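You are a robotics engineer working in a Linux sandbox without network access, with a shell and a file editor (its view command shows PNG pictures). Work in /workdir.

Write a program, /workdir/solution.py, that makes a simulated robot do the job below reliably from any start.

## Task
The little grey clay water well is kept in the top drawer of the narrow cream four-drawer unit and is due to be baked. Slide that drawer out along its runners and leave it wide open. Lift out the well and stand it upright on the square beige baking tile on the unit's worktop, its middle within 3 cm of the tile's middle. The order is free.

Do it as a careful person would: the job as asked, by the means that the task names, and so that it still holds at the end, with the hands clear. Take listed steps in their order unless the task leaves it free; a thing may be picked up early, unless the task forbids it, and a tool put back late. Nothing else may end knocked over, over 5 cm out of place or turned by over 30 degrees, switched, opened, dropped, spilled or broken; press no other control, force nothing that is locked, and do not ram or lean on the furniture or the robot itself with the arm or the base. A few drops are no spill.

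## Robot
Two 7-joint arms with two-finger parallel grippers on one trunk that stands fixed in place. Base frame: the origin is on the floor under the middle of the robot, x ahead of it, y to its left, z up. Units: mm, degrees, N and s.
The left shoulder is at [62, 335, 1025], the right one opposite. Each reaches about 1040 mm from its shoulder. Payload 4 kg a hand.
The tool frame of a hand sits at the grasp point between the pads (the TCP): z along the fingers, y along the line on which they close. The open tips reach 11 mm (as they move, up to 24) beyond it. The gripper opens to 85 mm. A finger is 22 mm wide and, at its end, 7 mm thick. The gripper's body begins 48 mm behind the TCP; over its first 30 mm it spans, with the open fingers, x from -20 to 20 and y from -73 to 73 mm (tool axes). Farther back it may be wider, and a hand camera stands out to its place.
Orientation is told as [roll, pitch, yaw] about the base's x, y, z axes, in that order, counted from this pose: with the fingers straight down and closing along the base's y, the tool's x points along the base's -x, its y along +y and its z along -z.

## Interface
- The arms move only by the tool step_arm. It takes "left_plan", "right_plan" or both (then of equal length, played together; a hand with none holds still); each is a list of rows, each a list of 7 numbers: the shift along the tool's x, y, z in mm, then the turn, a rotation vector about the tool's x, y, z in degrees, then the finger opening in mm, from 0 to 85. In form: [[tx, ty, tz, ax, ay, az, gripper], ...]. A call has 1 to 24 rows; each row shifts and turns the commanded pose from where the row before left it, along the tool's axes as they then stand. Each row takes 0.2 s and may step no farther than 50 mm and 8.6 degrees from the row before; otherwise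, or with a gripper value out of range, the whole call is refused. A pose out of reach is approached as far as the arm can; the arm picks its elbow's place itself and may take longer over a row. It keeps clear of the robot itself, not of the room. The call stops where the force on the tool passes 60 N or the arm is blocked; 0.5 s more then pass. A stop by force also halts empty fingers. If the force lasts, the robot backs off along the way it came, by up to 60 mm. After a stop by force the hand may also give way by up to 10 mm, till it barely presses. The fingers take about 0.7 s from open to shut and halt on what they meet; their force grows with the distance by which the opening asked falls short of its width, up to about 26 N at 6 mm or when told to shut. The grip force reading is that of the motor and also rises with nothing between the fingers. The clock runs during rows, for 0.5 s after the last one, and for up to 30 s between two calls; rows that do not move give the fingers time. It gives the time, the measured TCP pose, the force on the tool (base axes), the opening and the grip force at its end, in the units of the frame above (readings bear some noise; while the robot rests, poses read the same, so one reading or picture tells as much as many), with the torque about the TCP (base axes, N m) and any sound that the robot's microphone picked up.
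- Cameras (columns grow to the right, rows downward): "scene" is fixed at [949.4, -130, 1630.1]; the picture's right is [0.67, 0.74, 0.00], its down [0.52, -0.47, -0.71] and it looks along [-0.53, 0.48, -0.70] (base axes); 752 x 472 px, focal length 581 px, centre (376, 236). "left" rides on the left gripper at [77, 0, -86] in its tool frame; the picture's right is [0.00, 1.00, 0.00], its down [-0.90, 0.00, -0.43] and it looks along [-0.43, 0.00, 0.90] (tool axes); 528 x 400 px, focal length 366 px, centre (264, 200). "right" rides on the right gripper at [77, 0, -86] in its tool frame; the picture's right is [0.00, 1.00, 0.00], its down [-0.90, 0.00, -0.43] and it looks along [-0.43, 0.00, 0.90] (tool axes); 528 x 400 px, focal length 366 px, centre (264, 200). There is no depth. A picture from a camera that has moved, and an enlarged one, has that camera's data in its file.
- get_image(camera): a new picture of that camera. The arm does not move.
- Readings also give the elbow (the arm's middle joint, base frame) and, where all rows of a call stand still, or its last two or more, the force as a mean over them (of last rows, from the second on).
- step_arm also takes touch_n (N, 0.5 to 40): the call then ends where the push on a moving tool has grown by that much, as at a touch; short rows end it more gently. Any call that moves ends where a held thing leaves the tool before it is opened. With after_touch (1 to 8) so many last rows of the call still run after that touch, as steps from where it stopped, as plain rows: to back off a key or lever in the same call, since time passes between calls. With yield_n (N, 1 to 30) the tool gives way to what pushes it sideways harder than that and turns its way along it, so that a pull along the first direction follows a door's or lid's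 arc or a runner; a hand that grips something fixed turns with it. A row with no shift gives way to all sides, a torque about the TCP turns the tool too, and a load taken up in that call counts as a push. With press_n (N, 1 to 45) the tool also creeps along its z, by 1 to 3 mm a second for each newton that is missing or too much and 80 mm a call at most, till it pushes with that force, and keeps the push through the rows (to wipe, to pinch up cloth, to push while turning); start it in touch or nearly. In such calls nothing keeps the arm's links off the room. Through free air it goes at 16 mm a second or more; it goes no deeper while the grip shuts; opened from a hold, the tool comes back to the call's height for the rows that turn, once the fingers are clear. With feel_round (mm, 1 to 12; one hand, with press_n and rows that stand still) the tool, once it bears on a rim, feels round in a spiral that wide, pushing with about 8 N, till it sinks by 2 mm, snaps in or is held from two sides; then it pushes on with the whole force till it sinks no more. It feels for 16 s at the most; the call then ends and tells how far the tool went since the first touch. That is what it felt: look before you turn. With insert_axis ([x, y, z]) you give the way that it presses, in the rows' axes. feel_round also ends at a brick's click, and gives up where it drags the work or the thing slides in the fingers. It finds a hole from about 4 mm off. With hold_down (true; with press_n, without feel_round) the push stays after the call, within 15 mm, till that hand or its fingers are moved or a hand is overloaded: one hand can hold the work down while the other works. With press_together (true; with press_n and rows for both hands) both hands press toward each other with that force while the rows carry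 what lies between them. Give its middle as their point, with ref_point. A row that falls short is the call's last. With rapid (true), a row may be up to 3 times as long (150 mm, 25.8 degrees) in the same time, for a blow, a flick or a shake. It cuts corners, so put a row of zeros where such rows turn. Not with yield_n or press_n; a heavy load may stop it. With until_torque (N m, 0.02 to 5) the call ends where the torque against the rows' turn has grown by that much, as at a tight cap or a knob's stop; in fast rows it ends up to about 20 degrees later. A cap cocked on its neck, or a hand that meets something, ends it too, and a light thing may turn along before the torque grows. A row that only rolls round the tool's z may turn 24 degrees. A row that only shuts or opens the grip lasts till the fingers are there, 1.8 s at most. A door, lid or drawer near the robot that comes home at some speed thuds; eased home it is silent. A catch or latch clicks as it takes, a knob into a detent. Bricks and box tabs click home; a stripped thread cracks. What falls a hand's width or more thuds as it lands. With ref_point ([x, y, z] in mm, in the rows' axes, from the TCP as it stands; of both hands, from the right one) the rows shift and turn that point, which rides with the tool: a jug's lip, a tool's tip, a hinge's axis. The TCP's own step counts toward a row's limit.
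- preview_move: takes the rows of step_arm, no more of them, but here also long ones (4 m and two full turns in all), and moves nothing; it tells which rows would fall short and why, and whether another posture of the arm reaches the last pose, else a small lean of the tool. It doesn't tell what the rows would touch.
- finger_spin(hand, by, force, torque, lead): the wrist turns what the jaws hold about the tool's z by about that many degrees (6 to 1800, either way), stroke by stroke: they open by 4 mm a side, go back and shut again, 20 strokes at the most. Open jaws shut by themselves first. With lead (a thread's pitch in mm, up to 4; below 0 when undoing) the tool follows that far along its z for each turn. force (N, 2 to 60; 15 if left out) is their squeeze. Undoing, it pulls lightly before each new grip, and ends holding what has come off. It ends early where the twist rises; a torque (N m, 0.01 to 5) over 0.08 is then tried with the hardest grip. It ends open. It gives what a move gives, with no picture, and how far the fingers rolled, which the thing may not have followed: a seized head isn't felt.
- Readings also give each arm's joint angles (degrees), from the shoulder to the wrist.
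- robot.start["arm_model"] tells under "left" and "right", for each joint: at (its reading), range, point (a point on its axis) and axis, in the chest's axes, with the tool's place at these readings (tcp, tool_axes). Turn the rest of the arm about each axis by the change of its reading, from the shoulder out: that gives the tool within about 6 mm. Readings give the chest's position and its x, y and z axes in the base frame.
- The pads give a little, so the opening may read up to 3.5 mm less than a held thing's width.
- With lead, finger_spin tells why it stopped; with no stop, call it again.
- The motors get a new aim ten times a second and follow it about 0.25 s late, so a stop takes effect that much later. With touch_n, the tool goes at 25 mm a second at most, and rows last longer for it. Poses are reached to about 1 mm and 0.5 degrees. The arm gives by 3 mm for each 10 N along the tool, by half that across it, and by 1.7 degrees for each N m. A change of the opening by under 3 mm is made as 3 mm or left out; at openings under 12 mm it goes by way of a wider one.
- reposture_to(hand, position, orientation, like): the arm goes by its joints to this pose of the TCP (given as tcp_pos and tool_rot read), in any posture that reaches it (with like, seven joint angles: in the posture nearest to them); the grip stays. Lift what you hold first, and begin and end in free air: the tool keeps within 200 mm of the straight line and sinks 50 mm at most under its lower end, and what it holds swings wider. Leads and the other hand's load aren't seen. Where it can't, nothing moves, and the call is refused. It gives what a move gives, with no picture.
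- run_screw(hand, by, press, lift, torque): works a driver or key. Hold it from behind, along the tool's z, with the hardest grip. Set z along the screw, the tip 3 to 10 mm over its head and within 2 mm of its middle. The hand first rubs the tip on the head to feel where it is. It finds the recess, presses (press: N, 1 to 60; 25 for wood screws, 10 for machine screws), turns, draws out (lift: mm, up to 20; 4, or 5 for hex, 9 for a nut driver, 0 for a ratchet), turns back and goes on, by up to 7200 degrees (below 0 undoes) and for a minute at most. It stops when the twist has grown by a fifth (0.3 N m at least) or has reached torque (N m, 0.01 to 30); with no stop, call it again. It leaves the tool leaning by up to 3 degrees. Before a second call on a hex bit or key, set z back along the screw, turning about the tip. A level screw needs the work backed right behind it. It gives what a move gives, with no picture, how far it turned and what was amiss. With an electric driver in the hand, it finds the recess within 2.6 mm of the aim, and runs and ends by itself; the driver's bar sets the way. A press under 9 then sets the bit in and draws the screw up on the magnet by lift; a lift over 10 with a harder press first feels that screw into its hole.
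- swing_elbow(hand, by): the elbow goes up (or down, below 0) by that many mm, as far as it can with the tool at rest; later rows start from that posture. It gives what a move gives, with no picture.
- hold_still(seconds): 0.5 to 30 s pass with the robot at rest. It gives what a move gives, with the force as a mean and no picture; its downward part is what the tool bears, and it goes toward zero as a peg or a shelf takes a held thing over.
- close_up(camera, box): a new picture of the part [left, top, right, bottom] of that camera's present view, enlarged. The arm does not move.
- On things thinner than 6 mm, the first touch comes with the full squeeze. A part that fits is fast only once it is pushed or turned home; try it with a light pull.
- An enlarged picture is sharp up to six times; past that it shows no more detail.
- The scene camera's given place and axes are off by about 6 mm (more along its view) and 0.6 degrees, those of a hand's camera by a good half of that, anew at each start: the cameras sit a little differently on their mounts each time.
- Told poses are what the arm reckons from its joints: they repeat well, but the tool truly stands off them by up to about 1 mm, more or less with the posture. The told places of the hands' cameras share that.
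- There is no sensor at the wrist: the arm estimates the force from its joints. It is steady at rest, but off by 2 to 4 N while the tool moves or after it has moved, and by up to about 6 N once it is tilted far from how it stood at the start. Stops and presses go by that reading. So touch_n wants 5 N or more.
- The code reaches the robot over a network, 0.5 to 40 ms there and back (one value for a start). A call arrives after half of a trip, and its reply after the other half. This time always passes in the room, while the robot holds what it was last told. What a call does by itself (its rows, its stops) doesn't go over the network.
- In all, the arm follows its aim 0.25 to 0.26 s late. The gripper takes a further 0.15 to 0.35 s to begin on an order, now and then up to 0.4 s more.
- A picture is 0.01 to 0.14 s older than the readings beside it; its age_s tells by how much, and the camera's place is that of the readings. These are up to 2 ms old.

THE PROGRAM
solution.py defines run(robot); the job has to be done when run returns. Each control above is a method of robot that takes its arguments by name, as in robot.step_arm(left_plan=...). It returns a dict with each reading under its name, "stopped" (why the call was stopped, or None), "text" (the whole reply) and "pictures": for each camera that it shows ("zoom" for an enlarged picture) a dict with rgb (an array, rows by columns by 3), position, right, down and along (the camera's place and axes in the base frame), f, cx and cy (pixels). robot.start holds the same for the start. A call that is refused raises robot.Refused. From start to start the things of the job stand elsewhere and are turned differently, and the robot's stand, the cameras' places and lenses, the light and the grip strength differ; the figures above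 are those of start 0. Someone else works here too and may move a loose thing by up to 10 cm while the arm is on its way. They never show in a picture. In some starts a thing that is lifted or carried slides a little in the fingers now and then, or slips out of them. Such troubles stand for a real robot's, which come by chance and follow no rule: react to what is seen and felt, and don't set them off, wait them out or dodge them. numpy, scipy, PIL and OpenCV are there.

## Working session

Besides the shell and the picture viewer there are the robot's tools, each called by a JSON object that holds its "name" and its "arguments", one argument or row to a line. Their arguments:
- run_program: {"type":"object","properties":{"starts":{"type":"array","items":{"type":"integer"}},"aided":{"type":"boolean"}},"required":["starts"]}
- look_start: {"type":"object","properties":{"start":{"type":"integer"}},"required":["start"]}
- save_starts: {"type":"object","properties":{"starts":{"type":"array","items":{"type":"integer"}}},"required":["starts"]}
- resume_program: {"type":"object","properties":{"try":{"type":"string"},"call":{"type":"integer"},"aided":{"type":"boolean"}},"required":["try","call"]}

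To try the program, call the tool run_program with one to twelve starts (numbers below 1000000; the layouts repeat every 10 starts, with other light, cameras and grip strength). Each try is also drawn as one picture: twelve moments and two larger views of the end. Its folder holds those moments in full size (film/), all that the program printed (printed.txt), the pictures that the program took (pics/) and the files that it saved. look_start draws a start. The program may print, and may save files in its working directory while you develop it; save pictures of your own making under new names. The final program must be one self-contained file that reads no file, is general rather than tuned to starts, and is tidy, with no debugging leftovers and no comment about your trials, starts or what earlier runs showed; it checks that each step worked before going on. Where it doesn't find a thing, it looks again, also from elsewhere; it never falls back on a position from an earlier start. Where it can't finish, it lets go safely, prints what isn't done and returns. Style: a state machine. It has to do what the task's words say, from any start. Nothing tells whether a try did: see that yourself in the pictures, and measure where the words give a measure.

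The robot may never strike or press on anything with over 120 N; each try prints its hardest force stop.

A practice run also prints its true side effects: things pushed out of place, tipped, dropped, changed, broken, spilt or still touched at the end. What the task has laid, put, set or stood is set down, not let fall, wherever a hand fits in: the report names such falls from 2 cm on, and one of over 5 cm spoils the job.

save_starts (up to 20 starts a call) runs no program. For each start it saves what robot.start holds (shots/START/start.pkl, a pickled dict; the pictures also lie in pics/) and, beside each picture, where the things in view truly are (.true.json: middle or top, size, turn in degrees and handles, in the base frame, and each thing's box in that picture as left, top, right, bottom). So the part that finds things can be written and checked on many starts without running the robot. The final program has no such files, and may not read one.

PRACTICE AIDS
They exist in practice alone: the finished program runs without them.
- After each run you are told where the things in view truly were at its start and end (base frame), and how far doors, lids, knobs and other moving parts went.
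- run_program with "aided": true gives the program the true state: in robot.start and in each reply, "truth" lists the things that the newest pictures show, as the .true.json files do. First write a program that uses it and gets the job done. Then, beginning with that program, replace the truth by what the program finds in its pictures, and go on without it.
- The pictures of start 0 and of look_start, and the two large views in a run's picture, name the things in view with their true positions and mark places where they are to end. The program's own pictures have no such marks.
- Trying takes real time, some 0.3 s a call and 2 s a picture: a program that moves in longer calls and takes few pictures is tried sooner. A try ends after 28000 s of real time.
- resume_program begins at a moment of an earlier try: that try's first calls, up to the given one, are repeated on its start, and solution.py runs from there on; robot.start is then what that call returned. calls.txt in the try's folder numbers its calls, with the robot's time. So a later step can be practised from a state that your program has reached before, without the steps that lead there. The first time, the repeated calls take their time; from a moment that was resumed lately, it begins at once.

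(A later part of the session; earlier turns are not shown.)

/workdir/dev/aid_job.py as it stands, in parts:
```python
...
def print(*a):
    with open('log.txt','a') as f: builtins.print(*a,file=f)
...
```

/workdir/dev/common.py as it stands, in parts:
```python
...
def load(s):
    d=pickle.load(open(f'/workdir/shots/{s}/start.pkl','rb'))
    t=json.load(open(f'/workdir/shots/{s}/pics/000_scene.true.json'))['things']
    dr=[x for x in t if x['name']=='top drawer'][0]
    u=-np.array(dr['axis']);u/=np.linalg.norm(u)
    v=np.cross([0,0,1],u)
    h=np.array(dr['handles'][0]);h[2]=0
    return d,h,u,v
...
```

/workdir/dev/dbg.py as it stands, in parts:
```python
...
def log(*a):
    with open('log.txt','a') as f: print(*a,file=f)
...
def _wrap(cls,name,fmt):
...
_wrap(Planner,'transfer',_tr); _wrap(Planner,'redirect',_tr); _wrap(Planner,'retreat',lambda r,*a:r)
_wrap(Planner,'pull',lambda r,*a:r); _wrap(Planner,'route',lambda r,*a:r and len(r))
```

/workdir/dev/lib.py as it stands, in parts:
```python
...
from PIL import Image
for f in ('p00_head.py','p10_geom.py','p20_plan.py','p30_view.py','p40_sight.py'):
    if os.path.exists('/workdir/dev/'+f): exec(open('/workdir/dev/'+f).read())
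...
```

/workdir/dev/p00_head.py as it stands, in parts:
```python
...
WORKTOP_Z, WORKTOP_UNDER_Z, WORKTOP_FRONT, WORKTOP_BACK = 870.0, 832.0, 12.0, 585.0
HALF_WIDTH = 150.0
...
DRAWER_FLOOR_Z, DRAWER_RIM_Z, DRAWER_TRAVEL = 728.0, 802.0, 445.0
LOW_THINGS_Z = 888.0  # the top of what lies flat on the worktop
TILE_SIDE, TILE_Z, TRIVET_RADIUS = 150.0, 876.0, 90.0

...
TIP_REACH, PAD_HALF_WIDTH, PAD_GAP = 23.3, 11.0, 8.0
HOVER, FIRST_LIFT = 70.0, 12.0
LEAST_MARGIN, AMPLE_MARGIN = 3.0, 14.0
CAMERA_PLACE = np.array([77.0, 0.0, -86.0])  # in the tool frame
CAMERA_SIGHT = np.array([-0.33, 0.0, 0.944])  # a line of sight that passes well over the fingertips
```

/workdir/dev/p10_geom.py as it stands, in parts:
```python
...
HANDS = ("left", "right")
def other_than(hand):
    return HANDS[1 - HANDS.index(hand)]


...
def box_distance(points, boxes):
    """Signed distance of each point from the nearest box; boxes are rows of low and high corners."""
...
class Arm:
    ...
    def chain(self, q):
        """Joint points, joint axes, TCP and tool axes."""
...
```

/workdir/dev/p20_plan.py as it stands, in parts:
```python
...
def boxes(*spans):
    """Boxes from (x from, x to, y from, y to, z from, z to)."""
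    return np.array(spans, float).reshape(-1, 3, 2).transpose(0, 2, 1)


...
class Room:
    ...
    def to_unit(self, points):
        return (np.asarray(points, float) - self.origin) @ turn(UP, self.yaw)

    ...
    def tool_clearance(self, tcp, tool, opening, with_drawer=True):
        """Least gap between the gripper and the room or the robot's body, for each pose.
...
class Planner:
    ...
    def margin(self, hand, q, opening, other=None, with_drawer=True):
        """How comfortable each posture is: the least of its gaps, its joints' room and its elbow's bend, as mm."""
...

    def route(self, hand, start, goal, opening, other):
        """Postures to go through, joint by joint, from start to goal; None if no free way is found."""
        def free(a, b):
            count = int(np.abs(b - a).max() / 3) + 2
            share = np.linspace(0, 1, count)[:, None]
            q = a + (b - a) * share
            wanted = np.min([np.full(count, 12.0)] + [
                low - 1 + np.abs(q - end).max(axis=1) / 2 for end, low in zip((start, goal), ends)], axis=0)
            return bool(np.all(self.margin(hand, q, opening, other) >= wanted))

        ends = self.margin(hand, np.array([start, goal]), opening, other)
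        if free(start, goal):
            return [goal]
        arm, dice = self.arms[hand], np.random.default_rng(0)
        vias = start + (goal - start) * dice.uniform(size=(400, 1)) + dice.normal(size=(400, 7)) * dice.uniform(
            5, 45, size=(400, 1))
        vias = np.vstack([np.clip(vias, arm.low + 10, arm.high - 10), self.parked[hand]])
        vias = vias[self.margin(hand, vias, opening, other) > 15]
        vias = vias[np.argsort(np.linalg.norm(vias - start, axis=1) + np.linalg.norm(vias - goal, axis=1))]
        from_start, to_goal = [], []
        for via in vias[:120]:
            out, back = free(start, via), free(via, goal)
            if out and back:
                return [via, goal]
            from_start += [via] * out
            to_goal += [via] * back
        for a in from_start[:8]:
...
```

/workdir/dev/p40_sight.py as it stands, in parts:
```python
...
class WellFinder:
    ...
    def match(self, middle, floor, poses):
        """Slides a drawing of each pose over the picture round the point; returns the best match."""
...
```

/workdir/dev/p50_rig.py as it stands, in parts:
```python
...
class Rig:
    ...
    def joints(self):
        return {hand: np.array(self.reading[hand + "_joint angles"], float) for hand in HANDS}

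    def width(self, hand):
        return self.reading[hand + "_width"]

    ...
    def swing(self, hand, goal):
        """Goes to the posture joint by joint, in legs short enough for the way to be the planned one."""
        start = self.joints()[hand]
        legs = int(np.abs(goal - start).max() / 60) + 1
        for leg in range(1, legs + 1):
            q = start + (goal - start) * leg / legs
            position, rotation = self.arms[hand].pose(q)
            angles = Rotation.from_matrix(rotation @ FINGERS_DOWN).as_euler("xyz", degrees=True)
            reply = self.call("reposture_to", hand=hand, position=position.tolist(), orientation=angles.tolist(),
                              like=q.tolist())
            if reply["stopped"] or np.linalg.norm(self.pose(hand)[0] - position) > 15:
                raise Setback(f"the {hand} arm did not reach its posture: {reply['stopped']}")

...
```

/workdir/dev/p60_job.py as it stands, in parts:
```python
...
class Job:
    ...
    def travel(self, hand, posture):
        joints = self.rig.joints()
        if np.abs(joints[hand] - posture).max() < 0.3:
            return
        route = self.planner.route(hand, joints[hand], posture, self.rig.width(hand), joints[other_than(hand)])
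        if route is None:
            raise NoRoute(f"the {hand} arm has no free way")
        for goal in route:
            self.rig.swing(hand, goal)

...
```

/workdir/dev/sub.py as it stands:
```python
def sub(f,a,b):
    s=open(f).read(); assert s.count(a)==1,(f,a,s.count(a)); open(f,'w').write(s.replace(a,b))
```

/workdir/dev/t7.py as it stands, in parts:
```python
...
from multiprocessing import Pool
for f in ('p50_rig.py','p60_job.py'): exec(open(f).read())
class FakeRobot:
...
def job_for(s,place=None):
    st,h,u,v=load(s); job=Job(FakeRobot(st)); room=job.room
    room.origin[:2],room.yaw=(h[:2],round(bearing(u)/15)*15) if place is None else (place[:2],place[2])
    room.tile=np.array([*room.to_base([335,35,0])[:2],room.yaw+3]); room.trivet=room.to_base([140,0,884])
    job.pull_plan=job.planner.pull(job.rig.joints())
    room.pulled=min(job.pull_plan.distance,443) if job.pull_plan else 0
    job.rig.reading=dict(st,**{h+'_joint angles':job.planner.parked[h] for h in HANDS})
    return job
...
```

View /workdir/runs/016_start5404/pics/059_left.png

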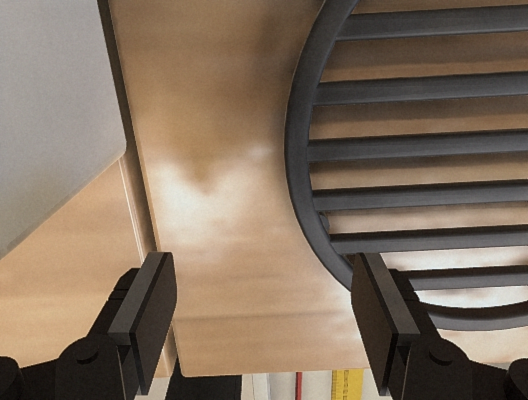

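```bash
cd /workdir/dev; python - <<'E'
from sub import sub
sub('p50_rig.py','''        """Goes to the posture joint by joint, in legs short enough for the way to be the planned one."""
        start = self.joints()[hand]
        legs = int(np.abs(goal - start).max() / 60) + 1
''','''        """Goes to the posture joint by joint, in legs so nearly straight that the arm keeps to the planned way."""
        start = self.joints()[hand]
        way = self.arms[hand].chain(np.linspace(start, goal, 9))[2]
        bow = 8 * np.linalg.norm(np.diff(way, 2, axis=0), axis=1).max()  # off its chord, if it were one leg
        legs = int(max(np.sqrt(bow / MOST_BOW), np.abs(goal - start).max() / 45)) + 1
''')
sub('p00_head.py','''LEAST_MARGIN, AMPLE_MARGIN = 3.0, 14.0
''','''LEAST_MARGIN, AMPLE_MARGIN = 3.0, 14.0
BERTHS, MOST_BOW = (45.0, 30.0, 18.0), 8.0  # of a swinging hand: the gaps it tries to keep; how far a leg may curve
''')
sub('p00_head.py','''LOW_THINGS_Z = 888.0  # the top of what lies flat on the worktop
''','''LOW_THINGS_Z, TALL_THINGS_Z = 888.0, 928.0  # the tops of what lies and of what stands on the worktop
''')
sub('p20_plan.py','''    def route(self, hand, start, goal, opening, other):
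        """Postures to go through, joint by joint, from start to goal; None if no free way is found."""
        def free(a, b):
            count = int(np.abs(b - a).max() / 3) + 2
            share = np.linspace(0, 1, count)[:, None]
            q = a + (b - a) * share
            wanted = np.min([np.full(count, 12.0)] + [
                low - 1 + np.abs(q - end).max(axis=1) / 2 for end, low in zip((start, goal), ends)], axis=0)
            return bool(np.all(self.margin(hand, q, opening, other) >= wanted))

        ends = self.margin(hand, np.array([start, goal]), opening, other)
        if free(start, goal):
            return [goal]
        arm, dice = self.arms[hand], np.random.default_rng(0)
''','''    def route(self, hand, start, goal, opening, other, berth):
        """Postures to go through, joint by joint, from start to goal; None if no way keeps the hand that far off."""
        arm, dice = self.arms[hand], np.random.default_rng(0)
        tall_things = boxes((WORKTOP_FRONT, WORKTOP_BACK, -HALF_WIDTH, 2 * HALF_WIDTH, 0, TALL_THINGS_Z))

        def leeway(q):
            """1 or more where there is all the room wanted."""
            _, _, tcp, tool = arm.chain(q)
            gaps = np.minimum(self.room.tool_clearance(tcp, tool, opening),
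                              box_distance(self.room.to_unit(tcp + TIP_REACH * tool[:, :, 2]), tall_things))
            return np.minimum(gaps / berth, self.margin(hand, q, opening, other) / 12)

        def free(a, b):
            """Near the two ends, less room will do."""
            q = np.linspace(a, b, int(np.abs(b - a).max() / 2) + 2)
            wanted = np.min([low + (np.abs(q - end).max(axis=1) - 2) / 24 for end, low in zip((start, goal), ends)], 0)
            return bool(np.all(leeway(q) >= np.minimum(wanted, 1)))

        ends = leeway(np.array([start, goal]))
        if free(start, goal):
            return [goal]
''')
sub('p20_plan.py','''        vias = vias[self.margin(hand, vias, opening, other) > 15]
''','''        vias = vias[leeway(vias) > 1.2]
''')
sub('p60_job.py','''        route = self.planner.route(hand, joints[hand], posture, self.rig.width(hand), joints[other_than(hand)])
        if route is None:
''','''        routes = (self.planner.route(hand, joints[hand], posture, self.rig.width(hand), joints[other_than(hand)], berth)
                  for berth in BERTHS)
        route = next(filter(None, routes), None)
        if route is None:
''')
sub('dbg.py',"_wrap(Planner,'route',lambda r,*a:r and len(r))","_wrap(Planner,'route',lambda r,*a:(r and len(r),a[-1]))")
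E
awk 'length>120{print FILENAME": "FNR": "length}' p*.py
cat > k2.py <<'E'
# replay the travels of logged runs through the new router
from t7 import *
def one(d):
    s=int(d.split('start')[-1]); job=job_for(s%10); pl=job.planner; room=job.room; full=min(job.pull_plan.distance,443)
    st=load(s%10)[0]; Q={h:np.array(st[h+'_joint angles'],float) for h in HANDS}; W={h:85. for h in HANDS}
    L=open(d+'/log.txt').read().splitlines(); T=[]; cur=None; pulled=0
    for l in L:
        m=re.match(r'\s+(step|repo) (\w) .* w (\S+) q \[(.*?)\]',l)
        if not(m and m[1]=='repo') and cur and cur['h']: T.append(cur); cur=None
        if l.startswith('route'): cur=dict(h=None,pulled=pulled)
        if l.startswith('pull ==>'): pulled=full
        if m:
            h='left' if m[2]=='l' else 'right'; q=np.array(m[4].split(),float)
            if m[1]=='repo' and cur:
                if not cur['h']: cur.update(h=h,a=Q[h],o=Q[other_than(h)],w=W[h],n=0)
                cur['b']=q; cur['n']+=1
            Q[h]=q; W[h]=float(m[3])
    out=[]
    for t in T:
        room.pulled=t['pulled']; t0=time.time()
        for berth in BERTHS:
            r=pl.route(t['h'],t['a'],t['b'],t['w'],t['o'],berth)
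            if r: break
        legs=0;a=t['a']
        for g in r or []:
            way=pl.arms[t['h']].chain(np.linspace(a,g,9))[2]; bow=8*np.linalg.norm(np.diff(way,2,axis=0),axis=1).max()
            legs+=int(max(np.sqrt(bow/MOST_BOW),np.abs(g-a).max()/45))+1; a=g
        out.append((berth if r else 0,len(r or []),t['n'],legs,time.time()-t0,d[-12:]))
    room.pulled=full
    return out
if __name__=='__main__':
    ds=sorted(sum([glob.glob(f'/workdir/runs/{a}_start*') for a in sys.argv[1:]],[]))
    with Pool(2) as P: R=sum(P.map(one,ds,1),[])
    print(len(R),Counter((r[0],r[1]) for r in R),'legs old/new',sum(r[2] for r in R),sum(r[3] for r in R),'max t %.1f'%max(r[4] for r in R)); print([r for r in R if r[0]<45])
E
time python k2.py 010 011 013 015
```

```text
261 Counter({(45.0, 2): 157, (45.0, 1): 95, (45.0, 3): 5, (30.0, 2): 4}) legs old/new 580 1213 max t 3.6
[(30.0, 2, 3, 5, 3.358961343765259, '/010_start36'), (30.0, 2, 3, 7, 3.6185872554779053, 's/011_start5'), (30.0, 2, 3, 7, 3.0207927227020264, 's/011_start6'), (30.0, 2, 3, 9, 2.5790343284606934, 's/011_start6')]
real	1m14.276s
user	2m23.208s
sys	0m1.223s
```

```bash
cd /workdir/dev && ./build.sh dbg.py && wc -l ../solution.py && python3 -c "import ast;ast.parse(open('/workdir/solution.py').read())" && cat build.sh
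```

```text
1656 ../solution.py
1656 ../solution.py
#!/bin/bash
cd /workdir/dev; cat p00_head.py p10_geom.py p20_plan.py p30_view.py p40_sight.py p50_rig.py p60_job.py "$@" > ../solution.py; python -c "exec(open('../solution.py').read())" && wc -l ../solution.py
```

```bash
cd /workdir/dev && cat p20_plan.py p50_rig.py
```

```text
# ---------------------------------------------------------------- what the arms keep clear of

def boxes(*spans):
    """Boxes from (x from, x to, y from, y to, z from, z to)."""
    return np.array(spans, float).reshape(-1, 3, 2).transpose(0, 2, 1)


BODY = boxes((-90, 166, -465, 465, 0, 741), (-80, -20, -30, 30, 740, 1500), (-90, 95, -115, 115, 1470, 1650),
             (10, 110, 280, 380, 740, 900), (10, 110, -380, -280, 740, 900))


class Room:
    """The unit's place in the base frame, how far its drawer is out, and the space that is taken."""

    def __init__(self, origin, yaw):
        self.origin, self.yaw, self.pulled = np.array([origin[0], origin[1], 0.0]), yaw, 0.0
        self.tile = self.trivet = None  # the tile as (x, y, yaw), the trivet as its middle

    @property
    def inward(self):
        return heading(self.yaw)

    @property
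    def left(self):
        return heading(self.yaw + 90)

    def to_base(self, local):
        return self.origin + np.asarray(local, float) @ turn(UP, self.yaw).T

    def to_unit(self, points):
        return (np.asarray(points, float) - self.origin) @ turn(UP, self.yaw)

    def handle(self, pulled):
        return self.to_base([-pulled, 0, HANDLE_Z])

    def line_up(self, place):
        """Turns and shifts the frame sideways so that the open drawer's handle is at that place (x, y, yaw)."""
        self.yaw = place[2]
        self.origin = self.origin + self.left * self.to_unit([*place[:2], 0])[1]

    def tile_middle(self):
        return np.array([*self.tile[:2], TILE_Z])

    def spare_spots(self):
        """Bare places near the worktop's front edge where the well can wait for a new grasp."""
        spots = self.to_base([(u, v, WORKTOP_Z) for u, v in ((58, 122), (62, 200), (58, -108))])
        around = [45 * heading(angle) for angle in range(0, 360, 45)]
        return [spot for spot in spots if all(self.height_at(spot + step) == WORKTOP_Z for step in around)]

    def height_at(self, point):
        """The height of whatever lies on the worktop there."""
        if self.tile is not None:
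            on_tile = np.append(point[:2] - self.tile[:2], 0) @ turn(UP, self.tile[2])
            if np.abs(on_tile).max() < TILE_SIDE / 2:
                return TILE_Z
        if self.trivet is not None and np.linalg.norm(point[:2] - self.trivet[:2]) < TRIVET_RADIUS:
            return LOW_THINGS_Z
        return WORKTOP_Z

    def floor_under(self, point):
        over_worktop = self.to_unit(point)[0] > WORKTOP_FRONT and point[2] > WORKTOP_UNDER_Z
        return self.height_at(point) if over_worktop else DRAWER_FLOOR_Z

    def floor_seen(self, view, pixel):
        """The height of the floor under a low thing seen at that pixel; None if it is off worktop and drawer."""
        point = view.on_level(pixel, TILE_Z + 6)
        u, v, _ = self.to_unit(point)
        if view.position[2] > LOW_THINGS_Z and WORKTOP_FRONT < u < WORKTOP_BACK and -HALF_WIDTH < v < 3 * HALF_WIDTH:
            return self.height_at(point)
        u, v, _ = self.to_unit(view.on_level(pixel, DRAWER_FLOOR_Z + 6))
        if -30 < u + self.pulled - DRAWER_INSIDE < 530 and abs(v) < DRAWER_HALF_WIDTH + 30:
            return DRAWER_FLOOR_Z
        return None

    def in_plain_view(self, eyes, points):
        """Whether each point is seen steeply enough to place it, and past the worktop's edge and the drawer's rim."""
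        eyes, points = self.to_unit(eyes), self.to_unit(points)
        sight = unit(points - eyes)
        run = sight / np.minimum(sight[..., 2:], -1e-6)
        top, under, rim = (eyes + run * np.minimum(height - eyes[..., 2:], 0)
                           for height in (WORKTOP_Z, WORKTOP_UNDER_Z, DRAWER_RIM_Z))
        past_worktop = np.maximum(top[..., 0], under[..., 0]) < WORKTOP_FRONT
        past_front = (under[..., 0] + self.pulled > DRAWER_FACE + 18) & (rim[..., 0] + self.pulled > DRAWER_INSIDE + 2)
        past_sides = np.abs(rim[..., 1]) < DRAWER_HALF_WIDTH - 2
        return (sight[..., 2] < -0.36) & ((points[..., 2] > WORKTOP_UNDER_Z) | past_worktop & past_front & past_sides)

    def obstacles(self, with_drawer):
        spans = [(WORKTOP_FRONT, 700, -HALF_WIDTH, 900, WORKTOP_UNDER_Z, WORKTOP_Z),
                 (DRAWER_FACE, 700, -HALF_WIDTH, 900, 0, DRAWER_FLOOR_Z if with_drawer else WORKTOP_Z),
                 (DRAWER_FACE, 700, -HALF_WIDTH, -125, 0, WORKTOP_Z), (DRAWER_FACE, 700, 125, 900, 0, WORKTOP_Z),
                 (DRAWER_FACE + 18, 700, -HALF_WIDTH, HALF_WIDTH, DRAWER_RIM_Z, WORKTOP_Z),  # the rail over the drawer
                 (-8, 700, 170, 900, 0, 800),  # the next cupboard's handle
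                 (145, 700, 155, 900, 0, 1160), (115, 700, 162, 900, 940, 1090),  # the oven and its dials
                 (90, 700, 230, 900, 0, 1160),  # its door
                 (WORKTOP_BACK, 900, -1500, 1500, 0, 2500), (380, 900, -1500, 1500, 1380, 2500),  # wall and shelf
                 (-900, 900, 780, 1500, 0, 2500),
                 (-430, 700, -1500, -280, 0, 920), (-290, -110, -1500, -180, 840, 955)]  # the side table, its crank
        if with_drawer:
            face, inside = DRAWER_FACE - self.pulled, DRAWER_INSIDE - self.pulled
            spans += [(face - 48, face, -HANDLE_LENGTH / 2, HANDLE_LENGTH / 2, 0, HANDLE_Z + 6),
                      (face, face + 18, -HALF_WIDTH, HALF_WIDTH, 0, WORKTOP_UNDER_Z),
                      (face, inside, -125, 125, 0, DRAWER_RIM_Z), (face, 700, -125, 125, 0, DRAWER_FLOOR_Z),
                      (face, 700, DRAWER_HALF_WIDTH, 125, 0, DRAWER_RIM_Z),
                      (face, 700, -125, -DRAWER_HALF_WIDTH, 0, DRAWER_RIM_Z)]
        return boxes(*spans)

    def tool_clearance(self, tcp, tool, opening, with_drawer=True):
        """Least gap between the gripper and the room or the robot's body, for each pose.

        The fingers are meant to work just over floors and tops, so they count as somewhat higher.
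        """
        spheres = tool_spheres(opening)
        finger = spheres[:, 3] < 8
        centres = tcp[:, None] + spheres[:, :3] @ np.swapaxes(tool, 1, 2)
        local = self.to_unit(centres) + np.outer(finger, UP * 10)
        gap = np.minimum(box_distance(local, self.obstacles(with_drawer)), box_distance(centres, BODY))
        low_things = boxes((50, WORKTOP_BACK, -100, 100, 0, LOW_THINGS_Z - 4))
        gap[:, ~finger] = np.minimum(gap[:, ~finger], box_distance(local[:, ~finger], low_things))
        if self.trivet is not None:
            beside = np.linalg.norm(centres[..., :2] - self.trivet[:2], axis=-1) - TRIVET_RADIUS
            over_or_under = np.maximum(local[..., 2] - LOW_THINGS_Z, WORKTOP_Z - local[..., 2])
            gap = np.minimum(gap, np.maximum(beside, over_or_under))
        return (gap - spheres[:, 3]).min(axis=1)

    def out_from_under(self, position, rotation):
        """The pose, moved along the runners till the hand and a well in it can rise past the worktop's edge."""
        if position[2] > WORKTOP_Z:
            return position, rotation
        spheres = np.vstack([tool_spheres(WIDE_OPENING), [0, 0, 10, 36]])
        local = self.to_unit(position + spheres[:, :3] @ rotation.T)
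        low = local[:, 2] - spheres[:, 3] < WORKTOP_Z + AMPLE_MARGIN
        overhang = (local[:, 0] + spheres[:, 3])[low].max() - WORKTOP_FRONT + AMPLE_MARGIN
        return position - self.inward * max(overhang, 0.0), rotation

    def drawer_limit(self):
        """How far the drawer can come out before its front would near the robot's body."""
        pulls = np.arange(0, DRAWER_TRAVEL + 1)
        corners = self.to_base([[(DRAWER_FACE - pull, side, 735) for side in (-HALF_WIDTH, HALF_WIDTH)]
                                for pull in pulls])
        return float(pulls[box_distance(corners, BODY).min(axis=1) > 10].max(initial=0))


# ---------------------------------------------------------------- planning

@dataclass
class Well:
    """The well's pose: the middle of its underside, and axes with x towards the crank and z up through it."""
    base: np.ndarray
    axes: np.ndarray
    floor: float  # height of what it stands or lies on
    fit: float = 0.0

    @property
    def upright(self):
        return self.axes[2, 2] > 0.9

    @property
    def middle(self):
        return self.base + RING_HEIGHT / 2 * self.axes[:, 2]

    def is_like(self, other):
        """Whether a grasp chosen for the other pose still suits this one."""
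        axis = 0 if self.upright else 2
        turned = angle_between(self.axes[:, axis], other.axes[:, axis])
        return (self.upright == other.upright and np.linalg.norm(self.base - other.base) < 7
                and (turned < 12 or self.upright and turned > 168))


@dataclass
class Grasp:
    """A hold on the stone ring; tilt is the angle between the fingers and the well's axis."""
    position: np.ndarray
    rotation: np.ndarray
    opening: float
    tilt: float
    skew: float  # how far the windlass is turned out of the plane between the pads
    base_in_tool: np.ndarray
    up_in_tool: np.ndarray
    margin: float = 0.0
    blind: bool = False  # the hand's camera loses sight of the well on the way in

    @property
    def drawback(self):
        return self.skew / 10 + (WIDE_OPENING - self.opening) / 4 + 12 * abs(self.rotation[2, 1]) + 4 * self.blind

    def backed(self, distance):
        return self.position - distance * self.rotation[:, 2], self.rotation

    def standing(self, spot, towards, lean=0.0):
        """The tool pose that stands the held well on the spot, leaning by so much, the fingers pointing towards."""
        side = 1.0 if self.up_in_tool[0] >= 0 else -1.0
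        tilt = np.degrees(np.arctan2(abs(self.up_in_tool[0]), -self.up_in_tool[2]))
        rotation = leaning(tilt - lean, towards) @ np.diag([side, side, 1.0])
        rim = DISC_RADIUS * np.sin(np.radians(abs(lean)))
        return spot + UP * rim - rotation @ self.base_in_tool, rotation


@dataclass
class Pull:
    """How the drawer is drawn out."""
    hand: str
    side: int  # of the hand's camera
    last_tilt: float
    posture: np.ndarray  # standing off the handle
    distance: float


@dataclass
class Transfer:
    """One pick and one set-down."""
    hand: str
    grasp: Grasp
    posture: np.ndarray  # high over the well, before the hand goes down
    spot: np.ndarray
    towards: float
    lean: float
    margin: float  # on the way in to the well

    @property
    def end(self):
        return self.grasp.standing(self.spot, self.towards, self.lean)


def ring_grasp(well, tilt, forward, side, opening):
    """The grasp whose fingers point `tilt` degrees off the well's axis towards `forward`, camera on that side."""
    up = well.axes[:, 2]
    sine, cosine = np.sin(np.radians(tilt)), np.cos(np.radians(tilt))
    rotation = axes_from(forward * sine - up * cosine, side * (forward * cosine + up * sine))
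    past_middle = min(tilt / 3.5, 10.0) if opening == WIDE_OPENING else tilt / 11
    tip = well.base + forward * past_middle + up * (PAD_GAP + PAD_HALF_WIDTH * sine ** 2)
    if not well.upright:
        lowest = tip[2] - np.abs(rotation[2, :2]) @ (PAD_HALF_WIDTH, opening / 2 + 7)
        tip = tip + forward / forward[2] * max(0.0, well.floor + 3.5 - lowest)
    position = tip - TIP_REACH * rotation[:, 2]
    skew = abs(90 - angle_between(well.axes[:, 0], rotation[:, 1]))
    return Grasp(position, rotation, opening, tilt, skew, (well.base - position) @ rotation, up @ rotation)


def holds_ring_alone(well, grasp):
    """Whether the shut fingers reach well onto the ring, and stay off the crank and the ends of the bar."""
    ends = well.base + np.array([[CRANK_REACH, 0, BAR_HEIGHT - 4], [-CRANK_REACH, 0, BAR_HEIGHT - 4]]) @ well.axes.T
    x, y, _ = ((ends - grasp.position) @ grasp.rotation).T
    on_ring = (grasp.base_in_tool + (RING_HEIGHT - 7) * grasp.up_in_tool)[2] < TIP_REACH
    return on_ring and np.all((np.abs(y) < RING_RADIUS - 3) | (np.abs(x) > PAD_HALF_WIDTH + 3))


def candidate_grasps(well, room, least):
    usable = []
    for opening, step in ((WIDE_OPENING, 10), (NARROW_OPENING, 5)):
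        if well.upright:
            ways = [(tilt, heading(room.yaw + around))
                    for tilt in (1, 10, 18, 26, 32, 38, 44, 50, 55, 60, 64, 68) for around in range(0, 360, step)]
        else:
            down, widest = axes_from(well.axes[:, 2], -UP)[:, 0], 14 if opening == WIDE_OPENING else 22
            ways = [(tilt, turn(well.axes[:, 2], roll) @ down)
                    for tilt in range(42, 121, 6) for roll in np.linspace(-widest, widest, 5)]
        grasps = [ring_grasp(well, tilt, forward, side, opening) for tilt, forward in ways for side in (1, -1)]
        grasps = [grasp for grasp in grasps if holds_ring_alone(well, grasp)]
        if not grasps:
            continue
        positions, rotations = np.array([g.position for g in grasps]), np.array([g.rotation for g in grasps])
        shifts = (0, UP * FIRST_LIFT, -HOVER / 2 * rotations[:, :, 2], -HOVER * rotations[:, :, 2])
        margins = np.min([room.tool_clearance(positions + shift, rotations, opening) for shift in shifts], axis=0)
        eyes = positions + rotations @ (CAMERA_PLACE - (0, 0, HOVER / 2))
        for grasp, margin, in_view in zip(grasps, margins, room.in_plain_view(eyes, well.middle - UP * 10)):
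            grasp.margin, grasp.blind = min(margin, AMPLE_MARGIN), not in_view
        usable += [grasp for grasp in grasps if grasp.margin >= least]
    return usable


def handle_pose(room, pulled, side, last_tilt, back=0.0):
    """The hand on the handle. It rolls up round the bar as the drawer nears the robot."""
    tilt = np.interp(pulled, [90, 330], [HANDLE_TILT, last_tilt])
    rotation = axes_from(leaning(tilt, room.yaw)[:, 2], side * room.left)
    return room.handle(pulled) - (HANDLE_DEPTH + back) * rotation[:, 2], rotation


def leave_handle(position, rotation):
    clear = position - 28 * rotation[:, 2]
    return [(clear, rotation), (clear + UP * 50 - 12 * rotation[:, 2], rotation)]


def way_up(room, pose):
    """From a pose near the well out from under the worktop, and up into free air."""
    position, rotation = room.out_from_under(*pose)
    return [(position, rotation), (position + UP * max(40.0, WORKTOP_Z + 20 - position[2]), rotation)]


def carry_way(room, start, end, base_in_tool):
    """Off the floor, out from under the worktop, straight up, level and low across, and straight down.

    The well stays over the drawer or the worktop all the way.
    """
    def raised(pose):
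        return np.array([*pose[0][:2], LOW_THINGS_Z + 24 - (pose[1] @ base_in_tool)[2]]), pose[1]

    lifted = start[0] + UP * min(FIRST_LIFT, raised(start)[0][2] - start[0][2]), start[1]
    out = room.out_from_under(*lifted)
    first, last = raised(out), raised(end)
    (u0, v0, _), (u1, v1, _) = room.to_unit([first[0], last[0]])
    way = [lifted, out, first]
    if u0 < WORKTOP_FRONT and abs(v1) > 80:
        corner = (WORKTOP_FRONT + 25, np.clip(v1, -80, 80))
    elif max(v0, v1) > 110 and max(u0, u1) > 150:  # round the oven
< truncated lines 307-346 >
...hape)

    def glide_margins(self, hand, q, start, way, opening, **options):
        """Margins (pose, start posture) on a straight way of the tool, and the postures on it."""
        trail, misses = self.arms[hand].follow(q, [start] + along_way(start, way, 25, 7))
        margins = np.minimum(self.margin(hand, trail, opening, **options), np.abs(trail[..., 5]) - 3)
        return np.where(misses < 3, margins, -100), trail

    def awkwardness(self, hand, q, now):
        """Small for postures with a high elbow that are near to the present one."""
        return np.abs(q - now).sum(axis=-1) / 200 + (1400 - self.arms[hand].chain(q)[0][:, 3, 2]) / 80

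    def route(self, hand, start, goal, opening, other, berth):
        """Postures to go through, joint by joint, from start to goal; None if no way keeps the hand that far off."""
        arm, dice = self.arms[hand], np.random.default_rng(0)
        tall_things = boxes((WORKTOP_FRONT, WORKTOP_BACK, -HALF_WIDTH, 2 * HALF_WIDTH, 0, TALL_THINGS_Z))

        def leeway(q):
            """1 or more where there is all the room wanted."""
            _, _, tcp, tool = arm.chain(q)
            gaps = np.minimum(self.room.tool_clearance(tcp, tool, opening),
                              box_distance(self.room.to_unit(tcp + TIP_REACH * tool[:, :, 2]), tall_things))
            return np.minimum(gaps / berth, self.margin(hand, q, opening, other) / 12)

        def free(a, b):
            """Near the two ends, less room will do."""
            q = np.linspace(a, b, int(np.abs(b - a).max() / 2) + 2)
            wanted = np.min([low + (np.abs(q - end).max(axis=1) - 2) / 24 for end, low in zip((start, goal), ends)], 0)
            return bool(np.all(leeway(q) >= np.minimum(wanted, 1)))

        ends = leeway(np.array([start, goal]))
        if free(start, goal):
            return [goal]
        vias = start + (goal - start) * dice.uniform(size=(400, 1)) + dice.normal(size=(400, 7)) * dice.uniform(
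            5, 45, size=(400, 1))
        vias = np.vstack([np.clip(vias, arm.low + 10, arm.high - 10), self.parked[hand]])
        vias = vias[leeway(vias) > 1.2]
        vias = vias[np.argsort(np.linalg.norm(vias - start, axis=1) + np.linalg.norm(vias - goal, axis=1))]
        from_start, to_goal = [], []
        for via in vias[:120]:
            out, back = free(start, via), free(via, goal)
            if out and back:
                return [via, goal]
            from_start += [via] * out
            to_goal += [via] * back
        for a in from_start[:8]:
            for b in to_goal[:8]:
                if free(a, b):
                    return [a, b, goal]
        return None

    def viewpoints(self, target, distance, tilts, bearings, joints):
        """Hands and postures from which a hand camera sees the target clear of the fingers, the handiest first."""
        found = []
        for tilt in tilts:
            for towards in bearings:
                rotation = leaning(tilt, self.room.yaw + towards)
                position = target - rotation @ (CAMERA_PLACE + distance * CAMERA_SIGHT)
                for hand in HANDS:
                    q = self.arms[hand].postures(position, rotation)
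                    if len(q):
                        margins = self.margin(hand, q, FULL_OPENING)
                        costs = self.awkwardness(hand, q, joints[hand]) - np.minimum(margins, 20) / 10
                        costs[margins < 10] = np.inf
                        found.append((costs.min(), hand, q[np.argmin(costs)]))
        return [entry[1:] for entry in sorted(found, key=lambda entry: entry[0]) if entry[0] < np.inf]

    def pull(self, joints):
        """The way of pulling that draws the drawer out farthest, or None."""
        room, best = self.room, None
        pulls = np.append(np.arange(room.pulled, room.drawer_limit(), 12.0), room.drawer_limit())
        for hand in HANDS:
            for side in (1, -1):
                for last_tilt in (34, 26, 20):
                    poses = [handle_pose(room, pull, side, last_tilt) for pull in pulls]
                    ready = handle_pose(room, room.pulled, side, last_tilt, back=HANDLE_STANDOFF)
                    q = self.arms[hand].postures(*ready)
                    if len(q) == 0:
                        continue
                    way_in, trail = self.glide_margins(hand, q, ready, poses[:1], HANDLE_OPENING, with_drawer=False)
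                    trail, misses = self.arms[hand].follow(trail[-1], poses)
                    margins = np.where(misses < 3, self.margin(hand, trail, HANDLE_RELEASE, with_drawer=False), -100)
                    margins = np.minimum.accumulate(np.minimum(margins, way_in.min(axis=0)), axis=0)
                    for index in np.flatnonzero(margins[0] >= LEAST_MARGIN):
                        last = np.flatnonzero(margins[:, index] >= LEAST_MARGIN)[-1]
                        usual = min(margins[max(last - 2, 0), index], AMPLE_MARGIN)
                        value = pulls[last] / 4 + usual - self.awkwardness(hand, q[index:index + 1], joints[hand])[0]
                        if best is None or value > best[0]:
                            best = (value, Pull(hand, side, last_tilt, q[index], pulls[last]))

    def set_down(self, hand, grasp, spot, lean):
        """The two most comfortable directions from which that hand can stand the well on the spot."""
        arm, found = self.arms[hand], []
        for offset in (0, -6, 6, -12, 12, -20, 20, -30, 30, -45, 45):
            towards = bearing(spot - arm.shoulder) + offset
            q = arm.postures(*grasp.standing(spot, towards, lean))
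            if len(q):
                margin = min(self.margin(hand, q, WIDE_OPENING).max(), AMPLE_MARGIN + 6)
                found.append((margin - abs(offset) / 30, towards))
        return [entry for entry in sorted(found, reverse=True)[:2] if entry[0] >= LEAST_MARGIN]

    def has_failed(self, grasp):
        return any(np.linalg.norm(grasp.position - failed.position) < 15
                   and np.linalg.norm(rotation_error(grasp.rotation, failed.rotation)) < 0.3
                   for failed in self.failed_grasps)

    def transfer(self, well, spots, joints, least):
        """The best way to take the well and stand it on one of the spots, or None."""
        known, pairs = {}, []
        for grasp in candidate_grasps(well, self.room, least):
            if self.has_failed(grasp):
                continue
            lean = float(np.clip(grasp.tilt - 70, 0, 32))
            for hand in HANDS:
                for index, spot in enumerate(spots):
                    key = (hand, index, grasp.tilt, grasp.up_in_tool[0] > 0)
                    if key not in known:
                        known[key] = self.set_down(hand, grasp, spot, lean)
                    pairs += [(min(margin, grasp.margin) - grasp.drawback - lean / 4 - index, hand, grasp, spot,
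                               towards, lean) for margin, towards in known[key]]
        best, tried, starts = None, 0, {}
        for promise, hand, grasp, spot, towards, lean in sorted(pairs, key=lambda pair: -pair[0]):
            if best and (tried > 20 or promise < best[0]) or tried > 120:
                break
            out, high = way_up(self.room, grasp.backed(HOVER))
            if (hand, id(grasp)) not in starts:
                q = self.arms[hand].postures(*high)
                q = q[self.margin(hand, q, grasp.opening) >= 2 * LEAST_MARGIN] if len(q) else q
                if len(q):
                    way_in, trail = self.glide_margins(hand, q, high, [out, grasp.backed(HOVER), grasp.backed(0)],
                                                       grasp.opening)
                    free = way_in.min(axis=0) >= least
                    q = (q[free], trail[-1, free], way_in.min(axis=0)[free])
                starts[hand, id(grasp)] = q if len(q) and len(q[0]) else None
            if starts[hand, id(grasp)] is None:
                continue
            tried += 1
            first, holding, way_in = starts[hand, id(grasp)]
            way = carry_way(self.room, grasp.backed(0), grasp.standing(spot, towards, lean), grasp.base_in_tool)
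            carry = self.glide_margins(hand, holding, grasp.backed(0), way, grasp.opening)[0].min(axis=0)
            way_in = np.minimum(way_in, grasp.margin)
            margins = np.minimum(way_in, carry)
            values = margins - grasp.drawback - lean / 4 - self.awkwardness(hand, first, joints[hand]) / 2
            index = np.argmax(np.where(margins >= least, values, -np.inf))
            if margins[index] >= least and (best is None or values[index] > best[0]):
                best = (values[index], Transfer(hand, grasp, first[index], spot, towards, lean, way_in[index]))

    def redirect(self, transfer, spots, q):
        """The transfer of the well that is already in the hand, sent on to one of these spots; or None."""
        hand, grasp, start = transfer.hand, transfer.grasp, self.arms[transfer.hand].pose(q)
        options = []
        for spot in spots:
            others = [towards for _, towards in self.set_down(hand, grasp, spot, transfer.lean)]
            for towards in [transfer.towards] + others:
                option = replace(transfer, spot=spot, towards=towards)
                way = carry_way(self.room, start, option.end, grasp.base_in_tool)
                margin = self.glide_margins(hand, q[None], start, way, grasp.opening)[0][1:].min()
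                if margin >= 0:
                    options.append((min(margin, 2 * LEAST_MARGIN), option))
        return max(options, key=lambda entry: entry[0])[1] if options else None

    def retreat(self, hand, q, opening):
        """How far there is room for the hand to draw back along its fingers before it rises."""
        position, rotation = start = self.arms[hand].pose(q)
        ways = []
        for distance in (HOVER, HOVER / 2, 0.0):
            back = position - distance * rotation[:, 2], rotation
            way = [back] + way_up(self.room, back)
            margins = self.glide_margins(hand, q[None], start, way, opening)[0]
            ways.append((min(margins.min() + 2, margins[0, 0], 0.0), distance))
        return max(ways)[1]


# ---------------------------------------------------------------- the robot

class Setback(Exception):
    """A step did not go as planned."""


class NoRoute(Setback):
    """No free way to a posture was found; the arm has not moved."""


class Rig:
    """The robot's controls and readings, in base-frame poses."""

    def __init__(self, robot):
        self.robot, self.reading = robot, robot.start
        self.arms = {hand: Arm(robot.start, hand) for hand in HANDS}
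        self.opening = {hand: FULL_OPENING for hand in HANDS}
        self.mounts = {hand: (np.zeros(3), 0.35) for hand in HANDS}  # each camera's error and how sure that is
        self.scene_error = np.zeros(3)

    def pose(self, hand):
        spin = Rotation.from_euler("xyz", self.reading[hand + "_tool_rot"], degrees=True)
        return np.array(self.reading[hand + "_tcp_pos"], float), spin.as_matrix() @ FINGERS_DOWN

    def joints(self):
        return {hand: np.array(self.reading[hand + "_joint angles"], float) for hand in HANDS}

    def width(self, hand):
        return self.reading[hand + "_width"]

    def call(self, control, **arguments):
        try:
            reply = getattr(self.robot, control)(**arguments)
        except self.robot.Refused as refusal:
            raise Setback(f"{control} was refused: {refusal}") from refusal
        self.reading = {**self.reading, **reply}
        return reply

    def glide(self, hand, way, step=25.0, start=None, **options):
        """Runs the tool straight through the poses; returns why it was stopped, or None.

        The rows count from the pose last commanded, which under load is not the one measured: give it as start.
        """
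        position, rotation = start = start or self.pose(hand)
        rows = []
        for next_position, next_rotation in along_way(start, way, step, 6.0):
            spin = np.degrees(rotation.T @ rotation_error(rotation, next_rotation))
            rows.append([*map(float, rotation.T @ (next_position - position)), *map(float, spin), self.opening[hand]])
            position, rotation = next_position, next_rotation
        for first in range(0, len(rows), 24):
            stopped = self.call("step_arm", **{hand + "_plan": rows[first:first + 24]}, **options)["stopped"]
            if stopped:
                return stopped
        return None

    def grip(self, hand, opening):
        self.opening[hand] = float(opening)
        self.call("step_arm", **{hand + "_plan": [[0.0] * 6 + [float(opening)]]})
        return self.width(hand)

    def swing(self, hand, goal):
        """Goes to the posture joint by joint, in legs so nearly straight that the arm keeps to the planned way."""
        start = self.joints()[hand]
        way = self.arms[hand].chain(np.linspace(start, goal, 9))[2]
        bow = 8 * np.linalg.norm(np.diff(way, 2, axis=0), axis=1).max()  # off its chord, if it were one leg
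        legs = int(max(np.sqrt(bow / MOST_BOW), np.abs(goal - start).max() / 45)) + 1
        for leg in range(1, legs + 1):
            q = start + (goal - start) * leg / legs
            position, rotation = self.arms[hand].pose(q)
            angles = Rotation.from_matrix(rotation @ FINGERS_DOWN).as_euler("xyz", degrees=True)
            reply = self.call("reposture_to", hand=hand, position=position.tolist(), orientation=angles.tolist(),
                              like=q.tolist())
            if reply["stopped"] or np.linalg.norm(self.pose(hand)[0] - position) > 15:
                raise Setback(f"the {hand} arm did not reach its posture: {reply['stopped']}")

    def wrap(self, picture, camera):
        if camera not in HANDS:
            return View(picture, self.scene_error)
        pose = self.pose(camera)
        return View(picture, pose[1] @ self.mounts[camera][0], pose, self.width(camera))

    def view(self, camera, picture=None):
        """A new picture, unless one is given. Open fingers in it serve to calibrate a hand's camera."""
        picture = picture or self.call("get_image", camera=camera)["pictures"][camera]
        if camera in HANDS and self.width(camera) > FULL_OPENING - 1 and self.mounts[camera][1] < 0.75:
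            found = find_mount_error(View(picture), *self.pose(camera))
            self.mounts[camera] = max(self.mounts[camera], found, key=lambda entry: entry[1])
        return self.wrap(picture, camera)

    def close_up(self, camera, view, pixel, radius):
        size = np.array(view.seen.shape[::-1])
        box = np.concatenate([np.maximum(pixel - radius, 0), np.minimum(pixel + radius, size)]).astype(int)
        return self.wrap(self.call("close_up", camera=camera, box=box.tolist())["pictures"]["zoom"], camera)
```

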